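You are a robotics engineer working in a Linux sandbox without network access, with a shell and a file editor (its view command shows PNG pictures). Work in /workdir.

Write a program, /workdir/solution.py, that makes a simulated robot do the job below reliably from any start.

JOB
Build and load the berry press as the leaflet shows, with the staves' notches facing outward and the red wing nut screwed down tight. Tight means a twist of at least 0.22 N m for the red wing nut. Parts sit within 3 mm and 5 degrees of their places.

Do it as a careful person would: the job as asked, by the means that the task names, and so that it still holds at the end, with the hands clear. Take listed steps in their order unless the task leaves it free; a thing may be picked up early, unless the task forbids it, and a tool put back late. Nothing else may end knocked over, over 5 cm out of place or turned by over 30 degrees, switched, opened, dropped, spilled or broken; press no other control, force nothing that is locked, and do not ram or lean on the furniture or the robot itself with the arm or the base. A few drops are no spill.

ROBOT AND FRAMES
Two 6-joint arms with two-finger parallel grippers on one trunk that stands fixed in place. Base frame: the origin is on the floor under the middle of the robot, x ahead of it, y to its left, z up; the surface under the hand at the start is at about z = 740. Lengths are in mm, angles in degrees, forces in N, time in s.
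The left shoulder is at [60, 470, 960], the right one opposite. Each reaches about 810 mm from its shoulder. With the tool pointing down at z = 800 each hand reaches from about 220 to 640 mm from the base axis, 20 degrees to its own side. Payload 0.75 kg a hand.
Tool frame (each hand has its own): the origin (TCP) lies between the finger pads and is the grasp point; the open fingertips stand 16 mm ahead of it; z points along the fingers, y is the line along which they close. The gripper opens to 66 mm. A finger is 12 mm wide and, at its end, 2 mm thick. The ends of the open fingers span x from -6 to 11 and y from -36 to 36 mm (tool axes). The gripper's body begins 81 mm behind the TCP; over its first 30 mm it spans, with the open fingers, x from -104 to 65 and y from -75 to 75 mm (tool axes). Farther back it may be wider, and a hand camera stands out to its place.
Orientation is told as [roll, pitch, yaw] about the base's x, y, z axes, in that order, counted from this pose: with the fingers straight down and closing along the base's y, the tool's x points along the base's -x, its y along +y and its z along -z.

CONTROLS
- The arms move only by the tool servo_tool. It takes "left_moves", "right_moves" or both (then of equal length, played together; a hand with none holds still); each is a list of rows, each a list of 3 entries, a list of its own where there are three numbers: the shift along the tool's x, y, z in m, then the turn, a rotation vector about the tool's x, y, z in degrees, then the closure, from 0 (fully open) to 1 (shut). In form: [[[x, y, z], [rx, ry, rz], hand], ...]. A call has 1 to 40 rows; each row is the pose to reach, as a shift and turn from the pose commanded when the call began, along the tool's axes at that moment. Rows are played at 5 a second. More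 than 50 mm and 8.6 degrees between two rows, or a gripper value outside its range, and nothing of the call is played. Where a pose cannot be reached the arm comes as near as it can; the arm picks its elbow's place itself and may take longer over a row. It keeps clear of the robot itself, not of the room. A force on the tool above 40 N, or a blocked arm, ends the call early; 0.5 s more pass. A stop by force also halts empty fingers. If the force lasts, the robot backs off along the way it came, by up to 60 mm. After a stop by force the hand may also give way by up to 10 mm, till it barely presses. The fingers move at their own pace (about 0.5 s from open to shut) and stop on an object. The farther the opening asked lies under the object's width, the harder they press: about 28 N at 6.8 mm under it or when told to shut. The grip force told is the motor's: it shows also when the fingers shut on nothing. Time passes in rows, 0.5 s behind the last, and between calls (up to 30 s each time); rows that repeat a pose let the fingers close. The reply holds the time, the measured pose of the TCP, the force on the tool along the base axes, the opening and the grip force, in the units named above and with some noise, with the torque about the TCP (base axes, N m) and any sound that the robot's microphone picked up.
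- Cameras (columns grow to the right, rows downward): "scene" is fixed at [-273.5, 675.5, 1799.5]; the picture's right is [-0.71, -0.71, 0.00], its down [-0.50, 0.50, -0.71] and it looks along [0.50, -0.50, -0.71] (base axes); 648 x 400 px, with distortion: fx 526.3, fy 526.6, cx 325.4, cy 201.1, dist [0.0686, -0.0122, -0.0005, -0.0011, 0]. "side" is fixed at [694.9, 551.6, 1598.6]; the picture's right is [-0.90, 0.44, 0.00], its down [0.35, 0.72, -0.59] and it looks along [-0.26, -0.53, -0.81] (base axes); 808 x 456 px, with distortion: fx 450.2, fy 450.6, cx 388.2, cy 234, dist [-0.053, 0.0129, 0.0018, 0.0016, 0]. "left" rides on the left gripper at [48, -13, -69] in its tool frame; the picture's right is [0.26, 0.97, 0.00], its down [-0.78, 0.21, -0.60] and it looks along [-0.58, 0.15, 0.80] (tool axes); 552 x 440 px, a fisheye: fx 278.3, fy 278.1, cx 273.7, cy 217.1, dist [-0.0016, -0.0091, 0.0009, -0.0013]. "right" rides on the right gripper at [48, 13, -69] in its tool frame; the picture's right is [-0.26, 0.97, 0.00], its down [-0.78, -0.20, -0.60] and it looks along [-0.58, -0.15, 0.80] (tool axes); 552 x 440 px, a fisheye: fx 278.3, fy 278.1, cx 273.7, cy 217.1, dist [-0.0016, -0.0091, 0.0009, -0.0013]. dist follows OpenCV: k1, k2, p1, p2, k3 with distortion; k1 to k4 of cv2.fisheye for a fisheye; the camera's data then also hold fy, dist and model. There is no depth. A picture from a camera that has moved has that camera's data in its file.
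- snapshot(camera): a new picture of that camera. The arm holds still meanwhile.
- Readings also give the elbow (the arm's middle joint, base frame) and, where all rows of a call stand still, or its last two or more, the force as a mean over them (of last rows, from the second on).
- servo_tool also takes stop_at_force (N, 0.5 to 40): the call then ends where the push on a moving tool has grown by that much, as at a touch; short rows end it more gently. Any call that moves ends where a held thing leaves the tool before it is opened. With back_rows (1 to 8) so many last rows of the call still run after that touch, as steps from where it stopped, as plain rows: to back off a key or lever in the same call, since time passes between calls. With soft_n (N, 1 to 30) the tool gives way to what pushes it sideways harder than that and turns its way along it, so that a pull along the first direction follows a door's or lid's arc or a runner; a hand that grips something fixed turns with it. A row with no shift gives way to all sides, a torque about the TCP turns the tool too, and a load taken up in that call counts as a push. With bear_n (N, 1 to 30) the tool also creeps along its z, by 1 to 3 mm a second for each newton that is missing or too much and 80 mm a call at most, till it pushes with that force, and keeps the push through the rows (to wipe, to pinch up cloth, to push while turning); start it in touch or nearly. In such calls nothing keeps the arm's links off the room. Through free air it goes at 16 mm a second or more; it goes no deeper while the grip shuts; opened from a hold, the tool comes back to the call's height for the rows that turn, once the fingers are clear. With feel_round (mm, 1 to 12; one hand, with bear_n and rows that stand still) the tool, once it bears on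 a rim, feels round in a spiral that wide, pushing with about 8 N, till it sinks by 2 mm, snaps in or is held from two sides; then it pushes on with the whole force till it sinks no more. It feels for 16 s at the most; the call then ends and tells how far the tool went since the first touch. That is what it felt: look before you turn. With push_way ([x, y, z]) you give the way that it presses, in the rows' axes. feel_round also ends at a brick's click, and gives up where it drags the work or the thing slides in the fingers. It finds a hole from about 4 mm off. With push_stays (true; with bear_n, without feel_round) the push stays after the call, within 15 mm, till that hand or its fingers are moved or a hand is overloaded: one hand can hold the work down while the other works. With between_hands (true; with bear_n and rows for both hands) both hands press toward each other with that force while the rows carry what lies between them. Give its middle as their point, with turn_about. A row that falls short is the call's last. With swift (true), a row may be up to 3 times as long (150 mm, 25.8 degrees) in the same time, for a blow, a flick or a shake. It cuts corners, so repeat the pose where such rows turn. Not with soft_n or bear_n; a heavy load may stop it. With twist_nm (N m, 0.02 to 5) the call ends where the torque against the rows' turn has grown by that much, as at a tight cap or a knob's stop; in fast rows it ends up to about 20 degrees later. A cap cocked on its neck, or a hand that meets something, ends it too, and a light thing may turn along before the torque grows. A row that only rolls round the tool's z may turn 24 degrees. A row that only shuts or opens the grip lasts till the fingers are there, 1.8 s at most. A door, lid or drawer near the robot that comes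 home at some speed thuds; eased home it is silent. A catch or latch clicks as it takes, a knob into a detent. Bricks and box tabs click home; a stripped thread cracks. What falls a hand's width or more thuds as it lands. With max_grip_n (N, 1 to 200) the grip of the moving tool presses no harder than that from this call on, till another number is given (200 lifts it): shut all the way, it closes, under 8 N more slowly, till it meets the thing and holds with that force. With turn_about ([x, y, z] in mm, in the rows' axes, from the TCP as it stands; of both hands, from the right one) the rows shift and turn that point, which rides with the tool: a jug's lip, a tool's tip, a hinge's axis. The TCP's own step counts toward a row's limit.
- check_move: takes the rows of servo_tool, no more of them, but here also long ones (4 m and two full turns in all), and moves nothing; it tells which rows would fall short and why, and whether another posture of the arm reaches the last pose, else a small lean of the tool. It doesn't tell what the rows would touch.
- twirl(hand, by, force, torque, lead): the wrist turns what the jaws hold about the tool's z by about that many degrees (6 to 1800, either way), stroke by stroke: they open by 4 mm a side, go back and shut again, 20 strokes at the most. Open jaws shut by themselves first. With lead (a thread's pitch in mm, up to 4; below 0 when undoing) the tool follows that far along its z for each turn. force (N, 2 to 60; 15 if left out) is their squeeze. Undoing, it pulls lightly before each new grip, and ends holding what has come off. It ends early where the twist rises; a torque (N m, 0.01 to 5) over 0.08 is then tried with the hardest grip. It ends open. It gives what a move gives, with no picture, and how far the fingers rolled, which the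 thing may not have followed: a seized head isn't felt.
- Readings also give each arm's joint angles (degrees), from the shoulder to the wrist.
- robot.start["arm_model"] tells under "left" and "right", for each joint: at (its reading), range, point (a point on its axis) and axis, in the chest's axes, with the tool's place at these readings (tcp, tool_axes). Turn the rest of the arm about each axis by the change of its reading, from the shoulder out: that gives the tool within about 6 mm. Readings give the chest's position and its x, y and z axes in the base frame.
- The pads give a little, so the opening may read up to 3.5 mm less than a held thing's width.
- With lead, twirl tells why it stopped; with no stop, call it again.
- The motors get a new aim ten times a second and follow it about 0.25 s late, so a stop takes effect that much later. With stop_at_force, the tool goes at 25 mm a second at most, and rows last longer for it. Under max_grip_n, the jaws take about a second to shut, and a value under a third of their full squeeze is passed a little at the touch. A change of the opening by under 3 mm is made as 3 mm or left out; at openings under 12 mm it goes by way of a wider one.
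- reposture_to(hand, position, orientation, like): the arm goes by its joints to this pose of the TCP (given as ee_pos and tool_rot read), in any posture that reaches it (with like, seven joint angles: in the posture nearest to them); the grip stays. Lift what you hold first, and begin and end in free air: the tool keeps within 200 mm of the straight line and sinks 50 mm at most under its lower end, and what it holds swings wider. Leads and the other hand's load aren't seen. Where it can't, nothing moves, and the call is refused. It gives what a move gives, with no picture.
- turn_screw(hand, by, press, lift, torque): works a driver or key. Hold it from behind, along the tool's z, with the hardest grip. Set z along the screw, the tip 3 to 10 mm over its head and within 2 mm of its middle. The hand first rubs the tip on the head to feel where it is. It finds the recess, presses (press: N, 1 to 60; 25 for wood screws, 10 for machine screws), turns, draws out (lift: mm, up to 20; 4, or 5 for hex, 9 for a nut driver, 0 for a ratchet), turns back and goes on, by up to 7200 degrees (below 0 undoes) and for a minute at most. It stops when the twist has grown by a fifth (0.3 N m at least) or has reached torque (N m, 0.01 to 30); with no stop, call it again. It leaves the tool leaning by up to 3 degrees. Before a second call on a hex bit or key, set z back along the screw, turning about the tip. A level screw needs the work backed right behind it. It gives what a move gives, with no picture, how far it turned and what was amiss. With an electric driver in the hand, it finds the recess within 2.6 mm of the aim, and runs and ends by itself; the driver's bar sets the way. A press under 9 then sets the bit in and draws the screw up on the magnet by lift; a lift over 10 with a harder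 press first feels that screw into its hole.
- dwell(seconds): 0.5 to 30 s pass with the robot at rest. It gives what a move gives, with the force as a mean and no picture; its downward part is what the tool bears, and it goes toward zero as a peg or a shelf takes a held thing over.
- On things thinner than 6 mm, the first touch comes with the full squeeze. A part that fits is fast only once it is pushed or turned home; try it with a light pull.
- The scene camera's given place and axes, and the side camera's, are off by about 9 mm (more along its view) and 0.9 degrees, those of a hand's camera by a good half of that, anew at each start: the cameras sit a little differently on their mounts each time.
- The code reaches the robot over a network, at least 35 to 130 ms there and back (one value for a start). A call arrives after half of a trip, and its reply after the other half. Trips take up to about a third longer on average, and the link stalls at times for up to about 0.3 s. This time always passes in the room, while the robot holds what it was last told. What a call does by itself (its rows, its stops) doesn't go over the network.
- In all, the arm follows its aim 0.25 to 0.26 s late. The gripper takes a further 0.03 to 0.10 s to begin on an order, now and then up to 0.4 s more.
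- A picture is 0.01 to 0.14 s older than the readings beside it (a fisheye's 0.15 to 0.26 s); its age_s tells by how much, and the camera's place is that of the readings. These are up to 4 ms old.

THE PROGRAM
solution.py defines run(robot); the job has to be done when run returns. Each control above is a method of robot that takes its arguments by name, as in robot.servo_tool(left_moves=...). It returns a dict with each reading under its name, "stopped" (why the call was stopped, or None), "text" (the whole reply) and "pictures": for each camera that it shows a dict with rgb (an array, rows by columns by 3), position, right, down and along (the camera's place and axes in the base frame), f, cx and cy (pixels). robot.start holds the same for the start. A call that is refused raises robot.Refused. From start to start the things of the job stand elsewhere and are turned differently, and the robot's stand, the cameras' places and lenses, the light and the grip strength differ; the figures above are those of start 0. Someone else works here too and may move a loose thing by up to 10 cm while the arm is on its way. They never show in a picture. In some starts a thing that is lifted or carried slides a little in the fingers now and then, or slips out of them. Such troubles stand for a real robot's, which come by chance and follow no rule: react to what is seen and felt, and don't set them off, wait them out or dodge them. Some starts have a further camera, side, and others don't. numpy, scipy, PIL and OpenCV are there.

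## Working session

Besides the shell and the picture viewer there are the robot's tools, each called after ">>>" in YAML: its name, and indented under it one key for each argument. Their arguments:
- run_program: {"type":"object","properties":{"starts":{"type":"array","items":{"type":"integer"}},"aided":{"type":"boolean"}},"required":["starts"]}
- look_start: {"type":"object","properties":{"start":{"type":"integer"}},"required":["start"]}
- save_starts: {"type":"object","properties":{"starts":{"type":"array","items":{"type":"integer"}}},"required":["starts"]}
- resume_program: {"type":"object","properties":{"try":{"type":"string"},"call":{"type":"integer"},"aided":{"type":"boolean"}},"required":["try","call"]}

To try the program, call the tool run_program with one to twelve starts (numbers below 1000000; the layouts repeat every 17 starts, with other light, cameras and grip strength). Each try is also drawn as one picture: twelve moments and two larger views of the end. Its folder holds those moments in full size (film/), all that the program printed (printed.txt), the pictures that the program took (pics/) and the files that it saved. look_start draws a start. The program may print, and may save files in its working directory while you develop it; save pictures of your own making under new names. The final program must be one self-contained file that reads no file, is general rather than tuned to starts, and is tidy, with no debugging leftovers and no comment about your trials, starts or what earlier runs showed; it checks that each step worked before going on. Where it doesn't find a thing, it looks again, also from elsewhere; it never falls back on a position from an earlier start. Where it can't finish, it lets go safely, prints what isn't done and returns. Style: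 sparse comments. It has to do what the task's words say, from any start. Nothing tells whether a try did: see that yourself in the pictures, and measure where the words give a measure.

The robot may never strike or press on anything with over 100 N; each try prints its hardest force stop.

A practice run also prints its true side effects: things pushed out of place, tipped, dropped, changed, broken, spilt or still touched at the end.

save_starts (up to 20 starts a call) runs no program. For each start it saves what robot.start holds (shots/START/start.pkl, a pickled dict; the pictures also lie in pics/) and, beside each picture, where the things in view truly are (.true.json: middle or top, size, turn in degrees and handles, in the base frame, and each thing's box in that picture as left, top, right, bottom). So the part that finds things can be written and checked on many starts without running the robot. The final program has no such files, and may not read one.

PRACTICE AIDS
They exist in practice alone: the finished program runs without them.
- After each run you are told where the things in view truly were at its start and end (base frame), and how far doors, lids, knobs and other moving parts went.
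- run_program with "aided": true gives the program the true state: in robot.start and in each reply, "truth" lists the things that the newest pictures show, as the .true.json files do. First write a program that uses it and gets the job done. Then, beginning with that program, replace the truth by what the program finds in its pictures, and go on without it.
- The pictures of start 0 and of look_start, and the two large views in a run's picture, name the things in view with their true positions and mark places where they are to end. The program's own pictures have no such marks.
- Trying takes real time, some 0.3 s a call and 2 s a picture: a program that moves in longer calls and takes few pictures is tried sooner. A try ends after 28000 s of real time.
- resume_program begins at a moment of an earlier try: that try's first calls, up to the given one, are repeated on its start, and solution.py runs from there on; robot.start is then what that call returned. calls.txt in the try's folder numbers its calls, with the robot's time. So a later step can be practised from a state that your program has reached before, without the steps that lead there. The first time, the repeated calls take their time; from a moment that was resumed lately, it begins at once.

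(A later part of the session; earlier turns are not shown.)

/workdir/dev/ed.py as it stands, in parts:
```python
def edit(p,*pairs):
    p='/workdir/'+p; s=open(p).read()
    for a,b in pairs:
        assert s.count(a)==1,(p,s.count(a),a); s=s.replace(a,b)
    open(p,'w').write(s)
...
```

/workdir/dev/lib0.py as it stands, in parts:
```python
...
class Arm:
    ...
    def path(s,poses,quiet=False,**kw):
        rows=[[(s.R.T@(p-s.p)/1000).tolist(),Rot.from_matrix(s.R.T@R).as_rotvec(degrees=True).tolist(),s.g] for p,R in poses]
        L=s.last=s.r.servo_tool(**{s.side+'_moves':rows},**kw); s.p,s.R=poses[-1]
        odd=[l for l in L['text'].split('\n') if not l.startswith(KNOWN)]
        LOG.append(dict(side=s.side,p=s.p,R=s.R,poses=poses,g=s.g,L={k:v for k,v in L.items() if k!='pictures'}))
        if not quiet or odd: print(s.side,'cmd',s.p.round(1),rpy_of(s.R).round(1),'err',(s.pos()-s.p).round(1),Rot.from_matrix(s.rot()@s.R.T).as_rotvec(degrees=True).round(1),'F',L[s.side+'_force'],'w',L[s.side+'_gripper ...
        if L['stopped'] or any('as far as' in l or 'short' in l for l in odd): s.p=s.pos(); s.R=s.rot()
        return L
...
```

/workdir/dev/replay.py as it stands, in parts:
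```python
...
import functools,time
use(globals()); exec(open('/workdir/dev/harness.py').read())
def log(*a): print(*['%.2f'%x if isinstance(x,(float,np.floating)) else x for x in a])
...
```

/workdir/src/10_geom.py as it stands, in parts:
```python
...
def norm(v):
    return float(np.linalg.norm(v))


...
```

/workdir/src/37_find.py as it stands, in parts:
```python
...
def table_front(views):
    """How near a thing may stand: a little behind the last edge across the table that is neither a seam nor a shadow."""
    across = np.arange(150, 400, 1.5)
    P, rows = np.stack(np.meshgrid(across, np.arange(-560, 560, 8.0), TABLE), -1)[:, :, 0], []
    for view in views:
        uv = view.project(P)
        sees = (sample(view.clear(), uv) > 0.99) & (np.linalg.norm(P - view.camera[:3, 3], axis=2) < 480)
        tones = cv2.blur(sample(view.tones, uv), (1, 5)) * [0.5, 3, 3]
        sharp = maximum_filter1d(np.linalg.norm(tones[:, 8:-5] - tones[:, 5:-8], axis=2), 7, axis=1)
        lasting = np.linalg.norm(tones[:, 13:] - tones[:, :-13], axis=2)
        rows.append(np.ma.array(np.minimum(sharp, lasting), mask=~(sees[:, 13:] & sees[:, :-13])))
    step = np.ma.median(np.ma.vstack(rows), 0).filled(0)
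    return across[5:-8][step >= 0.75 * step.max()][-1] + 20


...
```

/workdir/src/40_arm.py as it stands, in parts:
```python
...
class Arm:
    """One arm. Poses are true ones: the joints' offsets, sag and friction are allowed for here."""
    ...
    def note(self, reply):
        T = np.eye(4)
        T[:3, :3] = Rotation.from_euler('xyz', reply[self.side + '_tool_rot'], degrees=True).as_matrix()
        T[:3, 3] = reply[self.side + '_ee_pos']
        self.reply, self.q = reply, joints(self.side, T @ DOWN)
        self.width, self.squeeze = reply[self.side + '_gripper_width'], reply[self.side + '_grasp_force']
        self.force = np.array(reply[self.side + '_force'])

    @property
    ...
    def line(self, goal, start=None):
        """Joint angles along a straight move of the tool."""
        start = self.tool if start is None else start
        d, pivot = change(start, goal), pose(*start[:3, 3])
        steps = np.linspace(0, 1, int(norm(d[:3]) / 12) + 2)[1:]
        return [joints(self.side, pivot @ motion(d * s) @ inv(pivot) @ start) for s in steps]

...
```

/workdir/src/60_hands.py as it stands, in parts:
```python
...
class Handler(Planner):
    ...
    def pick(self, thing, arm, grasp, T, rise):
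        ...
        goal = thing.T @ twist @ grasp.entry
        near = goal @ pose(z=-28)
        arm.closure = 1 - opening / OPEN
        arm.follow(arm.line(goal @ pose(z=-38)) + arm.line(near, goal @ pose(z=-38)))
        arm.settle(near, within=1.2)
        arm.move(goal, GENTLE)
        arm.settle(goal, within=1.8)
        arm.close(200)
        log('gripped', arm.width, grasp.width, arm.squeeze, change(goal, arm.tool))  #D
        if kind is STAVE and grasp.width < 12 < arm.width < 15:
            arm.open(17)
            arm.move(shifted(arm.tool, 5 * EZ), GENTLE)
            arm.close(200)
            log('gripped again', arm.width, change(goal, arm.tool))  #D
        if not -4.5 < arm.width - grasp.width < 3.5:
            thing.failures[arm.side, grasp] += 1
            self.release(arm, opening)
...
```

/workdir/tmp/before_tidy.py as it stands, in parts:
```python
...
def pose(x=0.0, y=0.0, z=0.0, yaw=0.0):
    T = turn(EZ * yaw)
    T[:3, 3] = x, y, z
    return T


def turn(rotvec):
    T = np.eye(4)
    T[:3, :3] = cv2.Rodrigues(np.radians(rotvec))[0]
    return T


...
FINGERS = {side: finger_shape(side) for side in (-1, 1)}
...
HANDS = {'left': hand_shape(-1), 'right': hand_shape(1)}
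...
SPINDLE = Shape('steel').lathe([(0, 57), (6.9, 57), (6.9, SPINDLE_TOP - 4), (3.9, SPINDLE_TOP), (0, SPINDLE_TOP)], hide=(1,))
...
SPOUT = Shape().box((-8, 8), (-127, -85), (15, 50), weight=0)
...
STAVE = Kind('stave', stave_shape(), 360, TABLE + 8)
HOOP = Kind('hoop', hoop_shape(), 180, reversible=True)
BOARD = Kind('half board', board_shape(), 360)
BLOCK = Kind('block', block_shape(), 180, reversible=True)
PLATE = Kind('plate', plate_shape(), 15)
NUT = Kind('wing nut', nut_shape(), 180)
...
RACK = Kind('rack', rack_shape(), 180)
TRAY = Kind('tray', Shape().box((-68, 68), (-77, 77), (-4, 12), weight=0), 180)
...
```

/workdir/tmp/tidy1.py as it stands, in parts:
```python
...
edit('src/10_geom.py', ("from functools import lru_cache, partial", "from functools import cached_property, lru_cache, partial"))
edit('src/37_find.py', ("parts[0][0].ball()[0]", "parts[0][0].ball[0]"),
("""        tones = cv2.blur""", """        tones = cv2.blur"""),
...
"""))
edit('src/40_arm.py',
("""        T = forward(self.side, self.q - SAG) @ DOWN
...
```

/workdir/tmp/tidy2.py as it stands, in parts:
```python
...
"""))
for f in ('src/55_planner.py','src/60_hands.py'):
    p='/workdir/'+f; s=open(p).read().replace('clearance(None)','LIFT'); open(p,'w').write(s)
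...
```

```bash
cd /workdir && cat > tmp/tidy3.py <<'EOF'
import sys; sys.path.insert(0,'/workdir/dev')
from ed import edit, between
edit('src/40_arm.py', ("""        self.width, self.squeeze = reply[self.side + '_gripper_width'], reply[self.side + '_grasp_force']
        self.force = np.array(reply[self.side + '_force'])
""", """        self.width, self.force = reply[self.side + '_gripper_width'], np.array(reply[self.side + '_force'])
"""))
edit('src/60_hands.py', ("arm.squeeze", "arm.reply[arm.side + '_grasp_force']"))
edit('src/37_find.py', ('"""How near a thing may stand: a little behind the last edge across the table that is neither a seam nor a shadow."""',
 '"""How near a thing may stand: a little behind the last edge across the table that is no seam or shadow."""'))
EOF
python3 tmp/tidy3.py && python3 build.py final && cat > tmp/eq.py <<'EOF'
import sys, numpy as np, importlib.util as iu
def load(n,p):
    s=iu.spec_from_file_location(n,p); m=iu.module_from_spec(s); s.loader.exec_module(m); return m
a,b=load('a','/workdir/tmp/before_tidy.py'),load('b','/workdir/solution.py')
def same(x,y,name):
    ok=x.edges.shape==y.edges.shape and np.allclose(x.edges,y.edges,atol=1e-6) and np.allclose(np.vstack(x.corners),np.vstack(y.corners)) and np.allclose(x.cones,y.cones)
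    print(name,ok,end='; ')
for n in 'BAG STAVE HOOP BOARD BLOCK PLATE NUT RACK TRAY'.split(): same(getattr(a,n).shape,getattr(b,n).shape,n)
for n in 'BASE SPINDLE SPOUT'.split(): same(getattr(a,n),getattr(b,n),n)
for s in (-1,1): same(a.FINGERS[s],b.FINGERS[s],'f'); same(a.FINGERS[s].cover,b.FINGERS[s].cover,'fc')
for s in a.HANDS: same(a.HANDS[s],b.HANDS[s],s)
print([np.allclose([g.entry for g in getattr(a,T)[getattr(a,n)]] or 0,[g.entry for g in getattr(b,T)[getattr(b,n)]] or 0) for T in ('GRASPS','RIGHTING') for n in 'BAG STAVE HOOP BOARD BLOCK PLATE NUT'.split()])
c=np.random.rand(8,3); P1=(c + (c[:, None] - c) * np.linspace(0, 1, 6)[:, None, None, None]).reshape(-1, 3); P2=np.linspace(c,c[:,None],6).reshape(-1,3); print(np.allclose(P1,P2))
class F: side='left'
S=a.pose(400,100,900,20)@a.DOWN; G=a.pose(450,150,860,50)@a.turn(a.EX*10)@a.DOWN
print(np.allclose(a.Arm.line(F,G,S),b.Arm.line(F,G,S)))
EOF
python3 tmp/eq.py; python3 dev/names.py; python3 build.py; cat dev/replay.py | head -40
```

```text
2526 lines
BAG True; STAVE True; HOOP True; BOARD True; BLOCK True; PLATE True; NUT True; RACK True; TRAY True; BASE True; SPINDLE True; SPOUT True; f True; fc True; f True; fc True; left True; right True; [True, True, True, True, True, True, True, True, True, True, True, True, True, True]
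True
True
undefined []
unused ['run']
2651 lines
"""state(run,call) -> builder at that checkpoint, whose arms' picture() gives the recorded one"""
from tools import *
from rec import rec as _rec
import functools,time
use(globals()); exec(open('/workdir/dev/harness.py').read())
def log(*a): print(*['%.2f'%x if isinstance(x,(float,np.floating)) else x for x in a])
SHOWN=[]
def overlay(view,bodies,s=2,label=''):
    B=list(bodies.values()) if isinstance(bodies,dict) else bodies; th=solids(view,B); G=[]
    for b in B:
        for sh,at in b.parts if b.seen else ():
            t=Trace(view,sh,b.placed(view)@at,th); G+=[(t.uv[t.rim],(0,255,255) if b.held else (0,0,255)),(t.uv[~t.rim],(255,255,0) if b.held else (255,0,255))]
    return draw(view.pic['rgb'],G,s=s,label=label)
def show(view,bodies): SHOWN.append((view,bodies))
def out(L,cols=2,crop=None,s=1):
    if os.path.exists('/workdir/tmp/a.png'): os.remove('/workdir/tmp/a.png')
    if crop: L=[a[crop[1]:crop[3],crop[0]:crop[2]] for a in L]
    grid([cv2.resize(a,None,fx=s,fy=s,interpolation=cv2.INTER_AREA) for a in L],cols)
@functools.lru_cache(3)
def calls(run): return {r[2]['call']:r for r in _rec(run)[1:] if r[2]}
class Fake(_Rec):
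    start=pickle.load(open('/workdir/shots/0/start.pkl','rb'))
    def __init__(s,run,call): s.run,s.call=run,call
    def snapshot(s,camera): return calls(s.run)[s.call][2]
def state(run,call):
    global RESUME
    RESUME=sorted(glob.glob('/workdir/runs/%s*'%run))[0]+'/ck/%d.pkl'%call
    b=revive(Builder(Fake(run,call)))
    try: b.arm=b.arms[calls(run)[call][1]['camera']]
    except KeyError: pass
    return b
```

>>> run_program:
  starts: [90,91,92,93,94,95,96,97,98,99]

```text
start 90: the program ran to its end; ended at 1272 s after 760 calls; force stops 0; side effects: none; picture: runs/036_start90/film.png
truly, at the start (base frame, mm): press base middle [369.0, 162.0, 848.0], turned -94.0 degrees; oak stave middle [454.0, 512.0, 795.0], turned -86.0 degrees; oak stave middle [457.0, 468.0, 795.0], turned -86.0 degrees; oak stave middle [460.0, 424.0, 795.0], turned -86.0 degrees; oak stave middle [463.0, 380.0, 795.0], turned -86.0 degrees; oak stave middle [467.0, 336.0, 795.0], turned -86.0 degrees; oak stave middle [514.0, 516.0, 795.0], turned -86.0 degrees; oak stave middle [517.0, 472.0, 795.0], turned -86.0 degrees; oak stave middle [520.0, 429.0, 795.0], turned -86.0 degrees; oak stave middle [523.0, 385.0, 795.0], turned -86.0 degrees; oak stave middle [527.0, 341.0, 795.0], turned -86.0 degrees; green hoop middle [336.0, 388.0, 748.0], turned 88.0 degrees; pulp bag middle [349.0, -34.0, 775.0], turned -85.0 degrees; half board middle [244.0, -195.0, 760.0], turned -78.0 degrees; press block middle [508.0, -83.0, 758.0], turned 112.0 degrees; pulp bag middle [279.0, -39.0, 775.0], turned 95.0 degrees
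truly, at the end (base frame, mm): press base middle [368.0, 162.0, 848.0], turned -94.0 degrees; oak stave middle [440.0, 157.0, 837.0], turned 86.0 degrees; oak stave middle [362.0, 223.0, 838.0], turned -166.0 degrees; oak stave middle [314.0, 165.0, 837.0], turned -94.0 degrees; oak stave middle [354.0, 103.0, 838.0], turned -21.0 degrees; oak stave middle [425.0, 121.0, 837.0], turned 48.0 degrees; oak stave middle [430.0, 194.0, 838.0], turned 123.0 degrees; oak stave middle [401.0, 219.0, 838.0], turned 158.0 degrees; oak stave middle [329.0, 201.0, 837.0], turned -130.0 degrees; oak stave middle [324.0, 128.0, 838.0], turned -58.0 degrees; oak stave middle [392.0, 101.0, 838.0], turned 13.0 degrees; green hoop middle [377.0, 164.0, 875.0], turned 85.0 degrees; pulp bag middle [408.0, 159.0, 821.0], turned -92.0 degrees; half board middle [350.0, 164.0, 872.0], turned 86.0 degrees; press block middle [379.0, 188.0, 884.0], turned -95.0 degrees; pulp bag middle [348.0, 164.0, 821.0], turned 86.0 degrees
The press is built and screwed down.

start 91: the program ran to its end; ended at 1224 s after 733 calls; force stops 0; side effects: none; picture: runs/036_start91/film.png
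truly, at the start (base frame, mm): press base middle [411.0, 52.0, 848.0], turned -108.0 degrees; oak stave middle [501.0, 445.0, 795.0], turned -94.0 degrees; oak stave middle [498.0, 401.0, 795.0], turned -94.0 degrees; oak stave middle [496.0, 358.0, 795.0], turned -94.0 degrees; oak stave middle [493.0, 314.0, 795.0], turned -94.0 degrees; oak stave middle [490.0, 270.0, 795.0], turned -94.0 degrees; oak stave middle [561.0, 442.0, 795.0], turned -94.0 degrees; oak stave middle [558.0, 398.0, 795.0], turned -94.0 degrees; oak stave middle [555.0, 354.0, 795.0], turned -94.0 degrees; oak stave middle [553.0, 310.0, 795.0], turned -94.0 degrees; oak stave middle [550.0, 266.0, 795.0], turned -94.0 degrees; green hoop middle [351.0, 320.0, 748.0], turned -107.0 degrees; pulp bag middle [337.0, -167.0, 775.0], turned -87.0 degrees; half board middle [494.0, -262.0, 760.0], turned -176.0 degrees; press block middle [496.0, -126.0, 758.0], turned -130.0 degrees; pulp bag middle [267.0, -171.0, 775.0], turned 93.0 degrees
truly, at the end (base frame, mm): press base middle [361.0, 99.0, 848.0], turned -107.0 degrees; oak stave middle [429.0, 78.0, 837.0], turned 74.0 degrees; oak stave middle [367.0, 160.0, 837.0], turned -179.0 degrees; oak stave middle [309.0, 114.0, 837.0], turned -106.0 degrees; oak stave middle [333.0, 44.0, 837.0], turned -35.0 degrees; oak stave middle [407.0, 46.0, 837.0], turned 38.0 degrees; oak stave middle [428.0, 117.0, 837.0], turned 109.0 degrees; oak stave middle [405.0, 148.0, 837.0], turned 145.0 degrees; oak stave middle [330.0, 147.0, 837.0], turned -143.0 degrees; oak stave middle [310.0, 76.0, 837.0], turned -71.0 degrees; oak stave middle [369.0, 33.0, 837.0], turned 1.0 degrees; green hoop middle [369.0, 96.0, 875.0], turned -107.0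 degrees; pulp bag middle [340.0, 103.0, 821.0], turned 73.0 degrees; half board middle [397.0, 89.0, 872.0], turned -106.0 degrees; press block middle [362.0, 74.0, 884.0], turned -106.0 degrees; pulp bag middle [398.0, 88.0, 821.0], turned -110.0 degrees
The press is built and screwed down.

start 92: the program ran to its end; ended at 1213 s after 709 calls; force stops 0; side effects: none; picture: runs/036_start92/film.png
truly, at the start (base frame, mm): press base middle [329.0, -51.0, 848.0], turned -78.0 degrees; oak stave middle [448.0, 342.0, 795.0], turned -92.0 degrees; oak stave middle [446.0, 298.0, 795.0], turned -92.0 degrees; oak stave middle [445.0, 254.0, 795.0], turned -92.0 degrees; oak stave middle [443.0, 210.0, 795.0], turned -92.0 degrees; oak stave middle [441.0, 166.0, 795.0], turned -92.0 degrees; oak stave middle [508.0, 339.0, 795.0], turned -92.0 degrees; oak stave middle [506.0, 295.0, 795.0], turned -92.0 degrees; oak stave middle [505.0, 251.0, 795.0], turned -92.0 degrees; oak stave middle [503.0, 207.0, 795.0], turned -92.0 degrees; oak stave middle [501.0, 163.0, 795.0], turned -92.0 degrees; green hoop middle [252.0, 192.0, 748.0], turned -77.0 degrees; pulp bag middle [294.0, -299.0, 775.0], turned -107.0 degrees; half board middle [421.0, -509.0, 760.0], turned -7.0 degrees; press block middle [531.0, -9.0, 758.0], turned 172.0 degrees; pulp bag middle [227.0, -279.0, 775.0], turned 73.0 degrees
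truly, at the end (base frame, mm): press base middle [291.0, 38.0, 848.0], turned -79.0 degrees; oak stave middle [342.0, 85.0, 837.0], turned 137.0 degrees; oak stave middle [269.0, 94.0, 837.0], turned -151.0 degrees; oak stave middle [238.0, 27.0, 837.0], turned -79.0 degrees; oak stave middle [292.0, -23.0, 837.0], turned -6.0 degrees; oak stave middle [330.0, -15.0, 837.0], turned 28.0 degrees; oak stave middle [362.0, 51.0, 837.0], turned 101.0 degrees; oak stave middle [307.0, 102.0, 837.0], turned 173.0 degrees; oak stave middle [243.0, 66.0, 837.0], turned -115.0 degrees; oak stave middle [257.0, -7.0, 837.0], turned -43.0 degrees; oak stave middle [357.0, 13.0, 837.0], turned 65.0 degrees; green hoop middle [299.0, 41.0, 875.0], turned -79.0 degrees; pulp bag middle [271.0, 33.0, 821.0], turned 101.0 degrees; half board middle [326.0, 45.0, 872.0], turned -79.0 degrees; press block middle [294.0, 62.0, 884.0], turned 101.0 degrees; pulp bag middle [328.0, 44.0, 821.0], turned -79.0 degrees
The press is built and screwed down.

start 93: the program ran to its end; ended at 1297 s after 799 calls; force stops 0; side effects: none; picture: runs/036_start93/film.png
truly, at the start (base frame, mm): press base middle [456.0, 134.0, 848.0], turned -88.0 degrees; oak stave middle [557.0, 459.0, 795.0], turned -95.0 degrees; oak stave middle [554.0, 415.0, 795.0], turned -95.0 degrees; oak stave middle [550.0, 371.0, 795.0], turned -95.0 degrees; oak stave middle [547.0, 327.0, 795.0], turned -95.0 degrees; oak stave middle [543.0, 284.0, 795.0], turned -95.0 degrees; oak stave middle [617.0, 454.0, 795.0], turned -95.0 degrees; oak stave middle [614.0, 410.0, 795.0], turned -95.0 degrees; oak stave middle [610.0, 366.0, 795.0], turned -95.0 degrees; oak stave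 middle [607.0, 323.0, 795.0], turned -95.0 degrees; oak stave middle [603.0, 279.0, 795.0], turned -95.0 degrees; green hoop middle [415.0, 388.0, 748.0], turned -87.0 degrees; pulp bag middle [421.0, -117.0, 775.0], turned -87.0 degrees; half board middle [359.0, -314.0, 760.0], turned -92.0 degrees; press block middle [594.0, -76.0, 758.0], turned 89.0 degrees; pulp bag middle [351.0, -121.0, 775.0], turned 93.0 degrees
truly, at the end (base frame, mm): press base middle [431.0, 153.0, 848.0], turned -88.0 degrees; oak stave middle [503.0, 156.0, 837.0], turned 92.0 degrees; oak stave middle [489.0, 192.0, 837.0], turned 129.0 degrees; oak stave middle [423.0, 92.0, 837.0], turned -16.0 degrees; oak stave middle [461.0, 95.0, 837.0], turned 20.0 degrees; oak stave middle [492.0, 119.0, 837.0], turned 56.0 degrees; oak stave middle [456.0, 214.0, 837.0], turned 164.0 degrees; oak stave middle [391.0, 114.0, 837.0], turned -52.0 degrees; oak stave middle [377.0, 151.0, 837.0], turned -88.0 degrees; oak stave middle [417.0, 213.0, 837.0], turned -160.0 degrees; oak stave middle [387.0, 188.0, 837.0], turned -124.0 degrees; green hoop middle [439.0, 154.0, 875.0], turned -88.0 degrees; pulp bag middle [467.0, 155.0, 821.0], turned -87.0 degrees; half board middle [468.0, 154.0, 872.0], turned -87.0 degrees; press block middle [441.0, 128.0, 884.0], turned -88.0 degrees; pulp bag middle [409.0, 154.0, 821.0], turned 92.0 degrees
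The press is built and screwed down.

start 94: the program ran to its end; ended at 1387 s after 843 calls; force stops 0; side effects: none; picture: runs/036_start94/film.png
truly, at the start (base frame, mm): press base middle [463.0, 122.0, 848.0], turned 97.0 degrees; oak stave middle [568.0, 492.0, 795.0], turned -116.0 degrees; oak stave middle [549.0, 453.0, 795.0], turned -116.0 degrees; oak stave middle [529.0, 413.0, 795.0], turned -116.0 degrees; oak stave middle [510.0, 374.0, 795.0], turned -116.0 degrees; oak stave middle [490.0, 334.0, 795.0], turned -116.0 degrees; oak stave middle [622.0, 466.0, 795.0], turned -116.0 degrees; oak stave middle [603.0, 426.0, 795.0], turned -116.0 degrees; oak stave middle [583.0, 387.0, 795.0], turned -116.0 degrees; oak stave middle [564.0, 347.0, 795.0], turned -116.0 degrees; oak stave middle [544.0, 308.0, 795.0], turned -116.0 degrees; green hoop middle [353.0, 364.0, 748.0], turned -83.0 degrees; pulp bag middle [374.0, -89.0, 775.0], turned -86.0 degrees; half board middle [286.0, -304.0, 760.0], turned -91.0 degrees; press block middle [461.0, -55.0, 758.0], turned -143.0 degrees; pulp bag middle [304.0, -94.0, 775.0], turned 94.0 degrees
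truly, at the end (base frame, mm): press base middle [433.0, 147.0, 848.0], turned 96.0 degrees; oak stave middle [451.0, 89.0, 837.0], turned 24.0 degrees; oak stave middle [488.0, 154.0, 837.0], turned 97.0 degrees; oak stave middle [471.0, 189.0, 837.0], turned 133.0 degrees; oak stave middle [438.0, 208.0, 837.0], turned 168.0 degrees; oak stave middle [480.0, 115.0, 837.0], turned 61.0 degrees; oak stave middle [370.0, 177.0, 837.0], turned -118.0 degrees; oak stave middle [399.0, 203.0, 837.0], turned -155.0 degrees; oak stave middle [362.0, 139.0, 837.0], turned -83.0 degrees; oak stave middle [378.0, 104.0, 837.0], turned -48.0 degrees; oak stave middle [413.0, 84.0, 837.0], turned -12.0 degrees; green hoop middle [425.0, 146.0, 875.0], turned -83.0 degrees; pulp bag middle [452.0, 149.0, 821.0], turned -83.0 degrees; half board middle [398.0, 143.0, 872.0], turned 97.0 degrees; press block middle [428.0, 121.0, 884.0], turned -84.0 degrees; pulp bag middle [396.0, 144.0, 821.0], turned 97.0 degrees
The press is built and screwed down.

start 95: the program ran to its end; ended at 1500 s after 939 calls; force stops 0; side effects: none; picture: runs/036_start95/film.png
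truly, at the start (base frame, mm): press base middle [415.0, -19.0, 848.0], turned -96.0 degrees; oak stave middle [541.0, 371.0, 795.0], turned -110.0 degrees; oak stave middle [526.0, 329.0, 795.0], turned -110.0 degrees; oak stave middle [511.0, 288.0, 795.0], turned -110.0 degrees; oak stave middle [497.0, 247.0, 795.0], turned -110.0 degrees; oak stave middle [482.0, 205.0, 795.0], turned -110.0 degrees; oak stave middle [598.0, 351.0, 795.0], turned -110.0 degrees; oak stave middle [583.0, 309.0, 795.0], turned -110.0 degrees; oak stave middle [568.0, 268.0, 795.0], turned -110.0 degrees; oak stave middle [553.0, 226.0, 795.0], turned -110.0 degrees; oak stave middle [538.0, 185.0, 795.0], turned -110.0 degrees; green hoop middle [361.0, 201.0, 748.0], turned -89.0 degrees; pulp bag middle [404.0, -219.0, 775.0], turned -92.0 degrees; half board middle [505.0, -501.0, 760.0], turned 159.0 degrees; press block middle [628.0, -226.0, 758.0], turned -2.0 degrees; pulp bag middle [334.0, -216.0, 775.0], turned 88.0 degrees
truly, at the end (base frame, mm): press base middle [356.0, 78.0, 848.0], turned -93.0 degrees; oak stave middle [380.0, 16.0, 837.0], turned 15.0 degrees; oak stave middle [315.0, 117.0, 837.0], turned -129.0 degrees; oak stave middle [427.0, 74.0, 837.0], turned 87.0 degrees; oak stave middle [341.0, 19.0, 837.0], turned -21.0 degrees; oak stave middle [413.0, 38.0, 837.0], turned 52.0 degrees; oak stave middle [417.0, 112.0, 837.0], turned 123.0 degrees; oak stave middle [387.0, 136.0, 837.0], turned 159.0 degrees; oak stave middle [311.0, 44.0, 837.0], turned -57.0 degrees; oak stave middle [301.0, 81.0, 837.0], turned -93.0 degrees; oak stave middle [347.0, 138.0, 837.0], turned -165.0 degrees; green hoop middle [364.0, 78.0, 875.0], turned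 -93.0 degrees; pulp bag middle [336.0, 78.0, 821.0], turned 87.0 degrees; half board middle [336.0, 80.0, 872.0], turned 87.0 degrees; press block middle [363.0, 52.0, 884.0], turned 85.0 degrees; pulp bag middle [392.0, 75.0, 821.0], turned -93.0 degrees
The press is built and screwed down.

start 96: the program ran to its end; ended at 1314 s after 819 calls; force stops 0; side effects: none; picture: runs/036_start96/film.png
truly, at the start (base frame, mm): press base middle [439.0, 118.0, 848.0], turned 96.0 degrees; oak stave middle [506.0, 475.0, 795.0], turned -77.0 degrees; oak stave middle [515.0, 432.0, 795.0], turned -77.0 degrees; oak stave middle [525.0, 389.0, 795.0], turned -77.0 degrees; oak stave middle [535.0, 346.0, 795.0], turned -77.0 degrees; oak stave middle [544.0, 303.0, 795.0], turned -77.0 degrees; oak stave middle [564.0, 488.0, 795.0], turned -77.0 degrees; oak stave middle [574.0, 445.0, 795.0], turned -77.0 degrees; oak stave middle [584.0, 402.0, 795.0], turned -77.0 degrees; oak stave middle [593.0, 359.0, 795.0], turned -77.0 degrees; oak stave middle [603.0, 316.0, 795.0], turned -77.0 degrees; green hoop middle [341.0, 383.0, 748.0], turned -88.0 degrees; pulp bag middle [430.0, -109.0, 775.0], turned -102.0 degrees; half board middle [320.0, -258.0, 760.0], turned -70.0 degrees; press block middle [649.0, 214.0, 758.0], turned -171.0 degrees; pulp bag middle [362.0, -95.0, 775.0], turned 78.0 degrees
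truly, at the end (base frame, mm): press base middle [426.0, 128.0, 848.0], turned 94.0 degrees; oak stave middle [481.0, 132.0, 837.0], turned 95.0 degrees; oak stave middle [433.0, 189.0, 837.0], turned 167.0 degrees; oak stave middle [370.0, 86.0, 837.0], turned -49.0 degrees; oak stave middle [403.0, 66.0, 837.0], turned -13.0 degrees; oak stave middle [472.0, 95.0, 837.0], turned 58.0 degrees; oak stave middle [442.0, 70.0, 837.0], turned 22.0 degrees; oak stave middle [466.0, 169.0, 837.0], turned 131.0 degrees; oak stave middle [394.0, 186.0, 837.0], turned -159.0 degrees; oak stave middle [356.0, 122.0, 837.0], turned -86.0 degrees; oak stave middle [365.0, 160.0, 837.0], turned -121.0 degrees; green hoop middle [419.0, 128.0, 875.0], turned -85.0 degrees; pulp bag middle [389.0, 125.0, 821.0], turned 95.0 degrees; half board middle [390.0, 125.0, 872.0], turned 94.0 degrees; press block middle [421.0, 102.0, 884.0], turned 93.0 degrees; pulp bag middle [446.0, 131.0, 821.0], turned -86.0 degrees
The press is built and screwed down.

start 97: the program ran to its end; ended at 1301 s after 811 calls; force stops 0; side effects: none; picture: runs/036_start97/film.png
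truly, at the start (base frame, mm): press base middle [397.0, 32.0, 848.0], turned -86.0 degrees; oak stave middle [498.0, 373.0, 795.0], turned -81.0 degrees; oak stave middle [505.0, 330.0, 795.0], turned -81.0 degrees; oak stave middle [511.0, 286.0, 795.0], turned -81.0 degrees; oak stave middle [518.0, 242.0, 795.0], turned -81.0 degrees; oak stave middle [525.0, 199.0, 795.0], turned -81.0 degrees; oak stave middle [558.0, 382.0, 795.0], turned -81.0 degrees; oak stave middle [564.0, 338.0, 795.0], turned -81.0 degrees; oak stave middle [571.0, 295.0, 795.0], turned -81.0 degrees; oak stave middle [577.0, 251.0, 795.0], turned -81.0 degrees; oak stave middle [584.0, 208.0, 795.0], turned -81.0 degrees; green hoop middle [337.0, 300.0, 748.0], turned -106.0 degrees; pulp bag middle [355.0, -167.0, 775.0], turned -91.0 degrees; half board middle [242.0, -337.0, 760.0], turned -81.0 degrees; press block middle [229.0, -29.0, 758.0], turned 172.0 degrees; pulp bag middle [285.0, -166.0, 775.0], turned 89.0 degrees
truly, at the end (base frame, mm): press base middle [344.0, 85.0, 848.0], turned -87.0 degrees; oak stave middle [415.0, 89.0, 837.0], turned 93.0 degrees; oak stave middle [336.0, 25.0, 837.0], turned -14.0 degrees; oak stave middle [405.0, 51.0, 837.0], turned 57.0 degrees; oak stave middle [289.0, 81.0, 837.0], turned -86.0 degrees; oak stave middle [304.0, 46.0, 837.0], turned -51.0 degrees; oak stave middle [375.0, 27.0, 837.0], turned 21.0 degrees; oak stave middle [401.0, 125.0, 837.0], turned 129.0 degrees; oak stave middle [368.0, 146.0, 837.0], turned 166.0 degrees; oak stave middle [299.0, 119.0, 837.0], turned -122.0 degrees; oak stave middle [328.0, 144.0, 837.0], turned -159.0 degrees; green hoop middle [352.0, 87.0, 875.0], turned -87.0 degrees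; pulp bag middle [322.0, 83.0, 821.0], turned 94.0 degrees; half board middle [324.0, 83.0, 872.0], turned 94.0 degrees; press block middle [353.0, 61.0, 884.0], turned -87.0 degrees; pulp bag middle [381.0, 86.0, 821.0], turned -87.0 degrees
The press is built and screwed down.

start 98: the program ran to its end; ended at 1674 s after 1030 calls; force stops 0; side effects: none; picture: runs/036_start98/film.png
truly, at the start (base frame, mm): press base middle [554.0, 104.0, 848.0], turned -7.0 degrees; oak stave middle [488.0, 451.0, 795.0], turned -81.0 degrees; oak stave middle [495.0, 408.0, 795.0], turned -81.0 degrees; oak stave middle [502.0, 364.0, 795.0], turned -81.0 degrees; oak stave middle [509.0, 321.0, 795.0], turned -81.0 degrees; oak stave middle [516.0, 277.0, 795.0], turned -81.0 degrees; oak stave middle [547.0, 461.0, 795.0], turned -81.0 degrees; oak stave middle [554.0, 417.0, 795.0], turned -81.0 degrees; oak stave middle [561.0, 374.0, 795.0], turned -81.0 degrees; oak stave middle [568.0, 330.0, 795.0], turned -81.0 degrees; oak stave middle [575.0, 287.0, 795.0], turned -81.0 degrees; green hoop middle [345.0, 379.0, 748.0], turned -100.0 degrees; pulp bag middle [419.0, -144.0, 775.0], turned -109.0 degrees; half board middle [413.0, -291.0, 760.0], turned -10.0 degrees; press block middle [362.0, 94.0, 758.0], turned -40.0 degrees; pulp bag middle [353.0, -121.0, 775.0], turned 71.0 degrees
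truly, at the end (base frame, mm): press base middle [438.0, 154.0, 848.0], turned -4.0 degrees; oak stave middle [479.0, 210.0, 837.0], turned 140.0 degrees; oak stave middle [405.0, 215.0, 837.0], turned -148.0 degrees; oak stave middle [377.0, 147.0, 837.0], turned -76.0 degrees; oak stave middle [434.0, 99.0, 837.0], turned -4.0 degrees; oak stave middle [496.0, 138.0, 837.0], turned 68.0 degrees; oak stave middle [500.0, 177.0, 837.0], turned 104.0 degrees; oak stave middle [443.0, 224.0, 837.0], turned 176.0 degrees; oak stave middle [380.0, 186.0, 837.0], turned -112.0 degrees; oak stave middle [398.0, 113.0, 837.0], turned -40.0 degrees; oak stave middle [472.0, 108.0, 837.0], turned 32.0 degrees; green hoop middle [438.0, 162.0, 875.0], turned 176.0 degrees; pulp bag middle [440.0, 189.0, 821.0], turned -4.0 degrees; half board middle [441.0, 190.0, 872.0], turned -3.0 degrees; press block middle [462.0, 160.0, 884.0], turned -4.0 degrees; pulp bag middle [435.0, 133.0, 821.0], turned 176.0 degrees
The press is built and screwed down.

start 99: the program ran to its end; ended at 1285 s after 808 calls; force stops 0; side effects: none; picture: runs/036_start99/film.png
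truly, at the start (base frame, mm): press base middle [401.0, 84.0, 848.0], turned -88.0 degrees; oak stave middle [481.0, 442.0, 795.0], turned -82.0 degrees; oak stave middle [488.0, 399.0, 795.0], turned -82.0 degrees; oak stave middle [494.0, 355.0, 795.0], turned -82.0 degrees; oak stave middle [500.0, 311.0, 795.0], turned -82.0 degrees; oak stave middle [506.0, 268.0, 795.0], turned -82.0 degrees; oak stave middle [541.0, 450.0, 795.0], turned -82.0 degrees; oak stave middle [547.0, 407.0, 795.0], turned -82.0 degrees; oak stave middle [553.0, 363.0, 795.0], turned -82.0 degrees; oak stave middle [559.0, 320.0, 795.0], turned -82.0 degrees; oak stave middle [565.0, 276.0, 795.0], turned -82.0 degrees; green hoop middle [324.0, 322.0, 748.0], turned -78.0 degrees; pulp bag middle [363.0, -147.0, 775.0], turned -87.0 degrees; half board middle [402.0, -283.0, 760.0], turned -159.0 degrees; press block middle [569.0, -48.0, 758.0], turned -19.0 degrees; pulp bag middle [293.0, -151.0, 775.0], turned 93.0 degrees
truly, at the end (base frame, mm): press base middle [378.0, 105.0, 848.0], turned -87.0 degrees; oak stave middle [449.0, 108.0, 837.0], turned 93.0 degrees; oak stave middle [403.0, 167.0, 837.0], turned 165.0 degrees; oak stave middle [334.0, 140.0, 837.0], turned -123.0 degrees; oak stave middle [338.0, 66.0, 837.0], turned -51.0 degrees; oak stave middle [439.0, 71.0, 837.0], turned 57.0 degrees; oak stave middle [408.0, 47.0, 837.0], turned 21.0 degrees; oak stave middle [435.0, 145.0, 837.0], turned 129.0 degrees; oak stave middle [364.0, 165.0, 837.0], turned -161.0 degrees; oak stave middle [323.0, 103.0, 837.0], turned -87.0 degrees; oak stave middle [370.0, 45.0, 837.0], turned -14.0 degrees; green hoop middle [386.0, 107.0, 875.0], turned -87.0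 degrees; pulp bag middle [415.0, 106.0, 821.0], turned -88.0 degrees; half board middle [415.0, 107.0, 872.0], turned -87.0 degrees; press block middle [385.0, 131.0, 884.0], turned -87.0 degrees; pulp bag middle [357.0, 103.0, 821.0], turned 92.0 degrees
The press is built and screwed down.
```

```bash
cd /workdir && ls runs/036_start90 && python3 dev/dg.py 036 && cat runs/036_start90/printed.txt | head; ls dev
```

```text
calls.txt
ck
film
film.png
log.txt
ov
pics
printed.txt
rec.pkl
solution.py
start90 strokes 14 hoop:amiss@294 board:LOST-board@319 :real1895@760 
start91 strokes 13 stave:snag@255 hoop:amiss@353 board:LOST-board@428 :real1757@733 
start92 strokes 13 bag:amiss@117 hoop:amiss@360 hoop:amiss@377 block:amiss@509 :real1810@709 
start93 strokes 14 hoop:amiss@329 :real1778@799 
start94 strokes 14 hoop:amiss@348 :real1879@843 
start95 strokes 13 bag:amiss@105 bag:amiss@161 stave:STOP(left)@229 stave:DROP@229 stave:LOST-stave@233 hoop:amiss@431 block:STOP(left)@639 block:DROP@639 block:LOST-block@643 block:RIGHT@660 nut:STOP(left)@751 nut:DROP@751 nut:LOST-nut@755 :real2067@939 
start96 strokes 14 stave:snag@329 hoop:amiss@364 :real1861@819 
start97 strokes 13 bag:amiss@88 bag:amiss@135 hoop:amiss@383 :real1884@811 
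start98 strokes 14 :LOST-block@42 hoop:amiss@402 block:STOP(left)@600 block:DROP@600 block:LOST-block@604 block:RIGHT@620 block:snag@650 block:short@656 block:recover@657 block:STOP(left)@676 block:DROP@676 block:LOST-block@680 block:RIGHT@696 block:RIGHT@714 :real2246@1030 
start99 strokes 14 hoop:amiss@361 plate:LOST-plate@566 :real1797@808 
The press is built and screwed down.
an1.py
an2.py
ax.py
b1.py
b2.py
b3.py
b4.py
bagfit.py
bagtrack.py
base.pkl
base1.py
base2.py
bg.py
bt.py
c1.py
c2.py
cal1.pkl
cal1.py
cal2.py
calrun.py
cam.py
cl.py
crops.py
cx.py
cx2.py
d1.py
d2.py
d3.py
data.py
dg.py
dr.py
drop.py
e1.py
ed.py
f1.py
f2.py
f3.py
fp.py
fp2.py
g1.py
g2.py
g3.py
g4.py
g5.py
g6.py
g7.py
gs.py
gx.py
h1.py
h2.py
harness.py
hg.py
hl.py
ht.py
ins.py
jl.py
lagstat.py
lay.py
lean.py
lean2.py
lib0.py
m1.py
m2.py
m3.py
mkins.py
mkviews.py
mont.py
names.py
ov.py
p3.py
parts1.py
parts2.py
pb.py
pc.py
pick1.py
plantest.py
pm.py
pt2.py
pv.py
px.py
qq.py
r1.py
rec.py
rect.py
replay.py
rk.py
rt.py
s1.py
s2.py
s3.py
s4.py
s5.py
sfit.py
shapefit.py
sk.py
sk2.py
sk3.py
sn.py
st.py
st1.py
sv.pkl
sv.py
sv2.py
sv3.py
svl.py
t.py
t1.py
t2.py
t3.py
t4.py
t66.py
tools.py
top.py
tt.py
w1.py
w2.py
```

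```bash
cd /workdir && cat > dev/judge.py <<'EOF'
"""judge.py < lines 'start | base x y yaw | 10 staves x y | hoop x y z yaw | bag | board | block | bag'"""
import sys, numpy as np
def w(a,p): return (a+p/2)%p-p/2
for l in sys.stdin:
    if not l.strip(): continue
    n,*F=l.split('|'); F=[np.array(f.split(),float) for f in F]; b,S=F[0],F[1].reshape(-1,2); c=S.mean(0)
    Y=c-b[:2]; yaw=b[2]+np.mean([w(np.degrees(np.arctan2(*(s-c)[::-1]))-90-b[2],36) for s in S]); a=np.radians(yaw); R=np.array([[np.cos(a),np.sin(a)],[-np.sin(a),np.cos(a)]])
    r=np.linalg.norm(S-c,axis=1); out='%s r %.1f-%.1f'%(n,r.min(),r.max()); worst=0
    for name,f,(x,y) in zip('hoop bag board block bag'.split(),F[2:],[(0,0),(0,29.5),(0,27.5),(24,0),(0,29.5)]):
        p=R@(f[:2]-c); d=min(np.hypot(p[0]-s*x,p[1]-s*y) for s in(1,-1)); worst=max(worst,d); out+=' | %s %.1f z%d %.0f°'%(name,d,f[2],w(f[3]-yaw,180))
    print(out,' worst %.1f'%worst)
EOF
python3 dev/judge.py <<'EOF'
90|368 162 -94|440 157 362 223 314 165 354 103 425 121 430 194 401 219 329 201 324 128 392 101|377 164 875 85|408 159 821 -92|350 164 872 86|379 188 884 -95|348 164 821 86
91|361 99 -107|429 78 367 160 309 114 333 44 407 46 428 117 405 148 330 147 310 76 369 33|369 96 875 -107|340 103 821 73|397 89 872 -106|362 74 884 -106|398 88 821 -110
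92|291 38 -79|342 85 269 94 238 27 292 -23 330 -15 362 51 307 102 243 66 257 -7 357 13|299 41 875 -79|271 33 821 101|326 45 872 -79|294 62 884 101|328 44 821 -79
93|431 153 -88|503 156 489 192 423 92 461 95 492 119 456 214 391 114 377 151 417 213 387 188|439 154 875 -88|467 155 821 -87|468 154 872 -87|441 128 884 -88|409 154 821 92
94|433 147 96|451 89 488 154 471 189 438 208 480 115 370 177 399 203 362 139 378 104 413 84|425 146 875 -83|452 149 821 -83|398 143 872 97|428 121 884 -84|396 144 821 97
95|356 78 -93|380 16 315 117 427 74 341 19 413 38 417 112 387 136 311 44 301 81 347 138|364 78 875 -93|336 78 821 87|336 80 872 87|363 52 884 85|392 75 821 -93
96|426 128 94|481 132 433 189 370 86 403 66 472 95 442 70 466 169 394 186 356 122 365 160|419 128 875 -85|389 125 821 95|390 125 872 94|421 102 884 93|446 131 821 -86
97|344 85 -87|415 89 336 25 405 51 289 81 304 46 375 27 401 125 368 146 299 119 328 144|352 87 875 -87|322 83 821 94|324 83 872 94|353 61 884 -87|381 86 821 -87
98|438 154 -4|479 210 405 215 377 147 434 99 496 138 500 177 443 224 380 186 398 113 472 108|438 162 875 176|440 189 821 -4|441 190 872 -3|462 160 884 -4|435 133 821 176
99|378 105 -87|449 108 403 167 334 140 338 66 439 71 408 47 435 145 364 165 323 103 370 45|386 107 875 -87|415 106 821 -88|415 107 872 -87|385 131 884 -87|357 103 821 92
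EOF
```

```text
90 r 62.0-63.6 | hoop 2.8 z875 -1° | bag 1.5 z821 2° | board 1.0 z872 -0° | block 2.9 z884 -1° | bag 0.8 z821 -0°  worst 2.9
91 r 62.1-63.8 | hoop 0.4 z875 -0° | bag 1.9 z821 -0° | board 2.1 z872 1° | block 0.7 z884 1° | bag 1.1 z821 -3°  worst 2.1
92 r 62.2-63.4 | hoop 1.8 z875 -0° | bag 0.7 z821 -0° | board 0.8 z872 -0° | block 1.4 z884 -0° | bag 1.2 z821 -0°  worst 1.8
93 r 62.2-63.7 | hoop 0.8 z875 -1° | bag 2.1 z821 0° | board 1.1 z872 0° | block 1.5 z884 -1° | bag 2.2 z821 -1°  worst 2.2
94 r 62.5-63.5 | hoop 0.2 z875 0° | bag 2.4 z821 0° | board 0.3 z872 0° | block 1.4 z884 -1° | bag 1.2 z821 0°  worst 2.4
95 r 62.6-63.6 | hoop 0.5 z875 0° | bag 1.9 z821 0° | board 1.1 z872 0° | block 1.6 z884 -2° | bag 1.6 z821 0°  worst 1.9
96 r 62.2-63.6 | hoop 0.9 z875 0° | bag 0.3 z821 0° | board 0.8 z872 -1° | block 1.8 z884 -2° | bag 2.0 z821 -1°  worst 2.0
97 r 62.0-63.4 | hoop 1.7 z875 -0° | bag 0.8 z821 1° | board 0.9 z872 1° | block 0.6 z884 -0° | bag 1.2 z821 -0°  worst 1.7
98 r 62.3-63.5 | hoop 0.5 z875 0° | bag 2.2 z821 0° | board 1.1 z872 1° | block 0.3 z884 0° | bag 1.5 z821 0°  worst 2.2
99 r 62.5-63.5 | hoop 1.3 z875 0° | bag 1.3 z821 -1° | board 1.2 z872 0° | block 1.3 z884 0° | bag 1.3 z821 -1°  worst 1.3
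```

View /workdir/runs/036_start98/film.png

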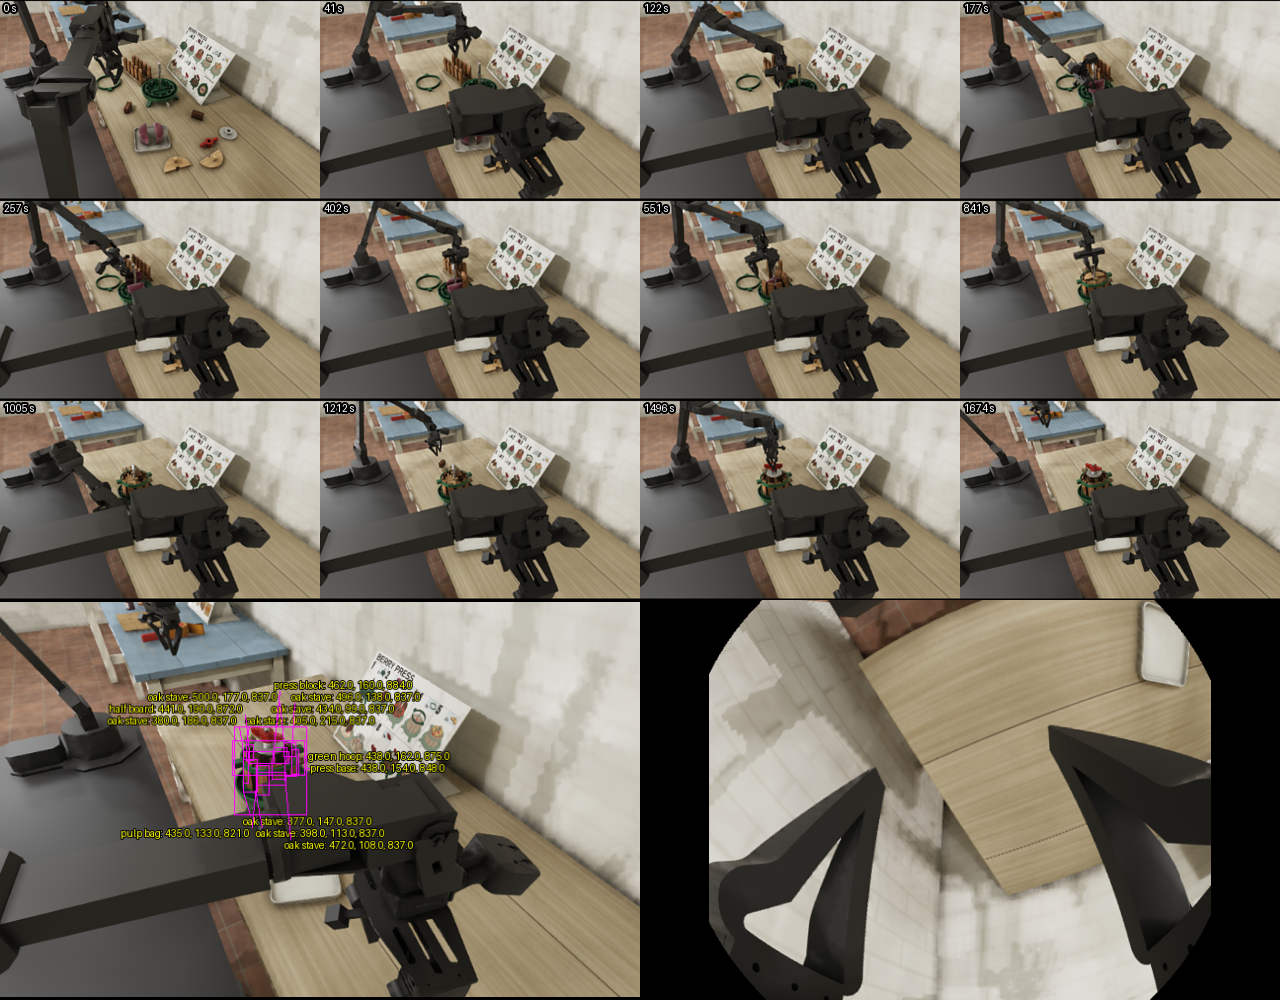

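```bash
cd /workdir && ./lg 036_start90 'seated|mate|leans|stroke|MARK|place base|fine after' | cut -c1-150 | grep -v "seated stave" | head -50; echo; grep -h "seated stave" runs/036_start90/log.txt | cut -c1-90
```

```text
[40 58] MARK survey real 196
[40 58] MARK draw_base real 207
[61 119] seated pulp bag score 0.86 [-1 -0.2 0 0 0.1] 
[83 153] seated pulp bag score 0.74 [0.1 -0.1 0 0 0.4] 
[83 153] mate pulp bag score 0.69 [-0.7 0.7 0 0 -1.4] 
[83 153] MARK pulp bag real 323
[277 479] MARK stave real 714
[294 510] seated hoop score 0.57 [-0.8 -1.9 0 0 0.9] AMISS 
[294 510] leans [0.3 -0.4 2.6 0.6 0.5 0.1 0.2 0.2]
[316 540] seated hoop score 0.51 [-1.3 0 0 0 -0.4] 
[316 540] leans [-0.4 0.8 0.3 -0.6 0 0.4 0.3 0.3 0.1 -0.2]
[316 540] MARK hoop real 787
[369 631] seated half board score 0.49 [-0.5 -0.2 0 0 0.6] 
[431 725] seated half board score 0.62 [-0.9 -0.7 0 0 0.4] 
[431 725] mate half board score 0.80 [0.3 1.3 0 0 0.6] 
[433 729] fine after all hoop [-1.7 -0.4 -0.4 0.4 0] 
[433 729] MARK half board real 1035
[463 775] seated block score 0.74 [-0.6 1.2 0 0 0.6] 
[505 847] seated block score 0.69 [0.9 -0.6 0 0 0] 
[505 847] mate block score 0.64 [-0.8 1 0 0 0.6] 
[505 847] MARK block real 1194
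[558 940] seated plate score 0.75 [-1 0.2 2.1 0.6 0] 
[558 940] MARK plate real 1340
[607 1020] seated wing nut score 0.60 [1.5 -0.6 -1 3.1 0] 
[607 1020] MARK wing nut real 1458
[615 1031] stroke 161.25 33.40 [0 -0.9 -0.8] [2.3 -2.5 0] [0.2, 0.05, 0.03] False
[625 1047] stroke 181.73 33.40 [1.4 -1.2 -1.2] [3.2 -4 -1] [0.02, -0.32, 0.03] False
[635 1063] stroke 181.05 33.40 [0.8 -1.3 -2] [5.3 -5.1 3.1] [0.24, 0.11, 0.0] False
[645 1079] stroke 175.92 33.40 [1.6 -1.4 -0.6] [1.5 -2.6 -0.2] [0.29, 0.17, 0.08] False
[655 1094] stroke 183.63 33.40 [1.8 -1.3 -1.4] [1.6 -1.7 2.9] [-0.17, -0.24, 0.04] False
[667 1113] stroke 180.29 33.00 [2.2 -1.5 1.6] [2.2 -2.5 -3.7] [0.05, -0.22, 0.06] False
[676 1127] stroke 177.86 33.00 [1.8 -1 -1.6] [0.4 0.1 0.3] [-0.15, -0.03, 0.02] False
[686 1143] stroke 176.00 33.40 [0.7 -1 -2.4] [-1.1 2.4 0.5] [-0.04, 0.04, -0.04] False
[696 1158] stroke 180.46 33.40 [1.7 -0.9 -1.8] [4.6 -4.6 4] [0.21, 0.06, 0.02] False
[706 1174] stroke 176.99 33.40 [1.6 -1.5 -1.5] [0 1.2 0.5] [-0.12, 0.02, 0.04] False
[719 1202] stroke 182.56 33.40 [0.3 -0.4 -3.1] [2.1 -1.2 1] [0.27, 0.12, 0.07] False
[730 1226] stroke 179.41 33.40 [0.9 -0.9 -1.5] [-3.3 2.7 -3.2] [-0.31, -0.22, 0.09] False
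[742 1247] stroke 53.08 32.60 [-0.1 1.3 -0.3] [0.7 0.1 -0.5] [-0.2, -0.06, -0.1] True
[754 1264] stroke 18.09 32.60 [-0.3 -0.4 0.2] [-0.2 0.3 -0.3] [-0.14, -0.01, -0.02] True

[100 185] seated stave score 0.69 [ 0.5  0.9  0.6  0.6 -0.1]  
[119 218] seated stave score 0.66 [ 0.3  1.1 -0.8  1.5 -0.4]  
[139 253] seated stave score 0.70 [-0.3 -0.2  0.6  0.2  0.1]  
[159 285] seated stave score 0.66 [ 0.7  0.2 -0.7  1.2 -0.5]  
[180 322] seated stave score 0.69 [-0.2  0.3  0.9  0.3  0.1]  
[200 354] seated stave score 0.65 [ 0.7 -0.  -0.1  1.1 -0.7]  
[218 385] seated stave score 0.70 [ 0.2 -0.3  0.3  0.5  0.2]  
[236 415] seated stave score 0.67 [-0.1 -0.1 -0.2  0.6 -1.3]  
[256 447] seated stave score 0.65 [-0.  -0.6  1.6  0.1  0.3]  
[277 479] seated stave score 0.70 [-0.4 -0.1  0.1  0.4 -0.8]  
```

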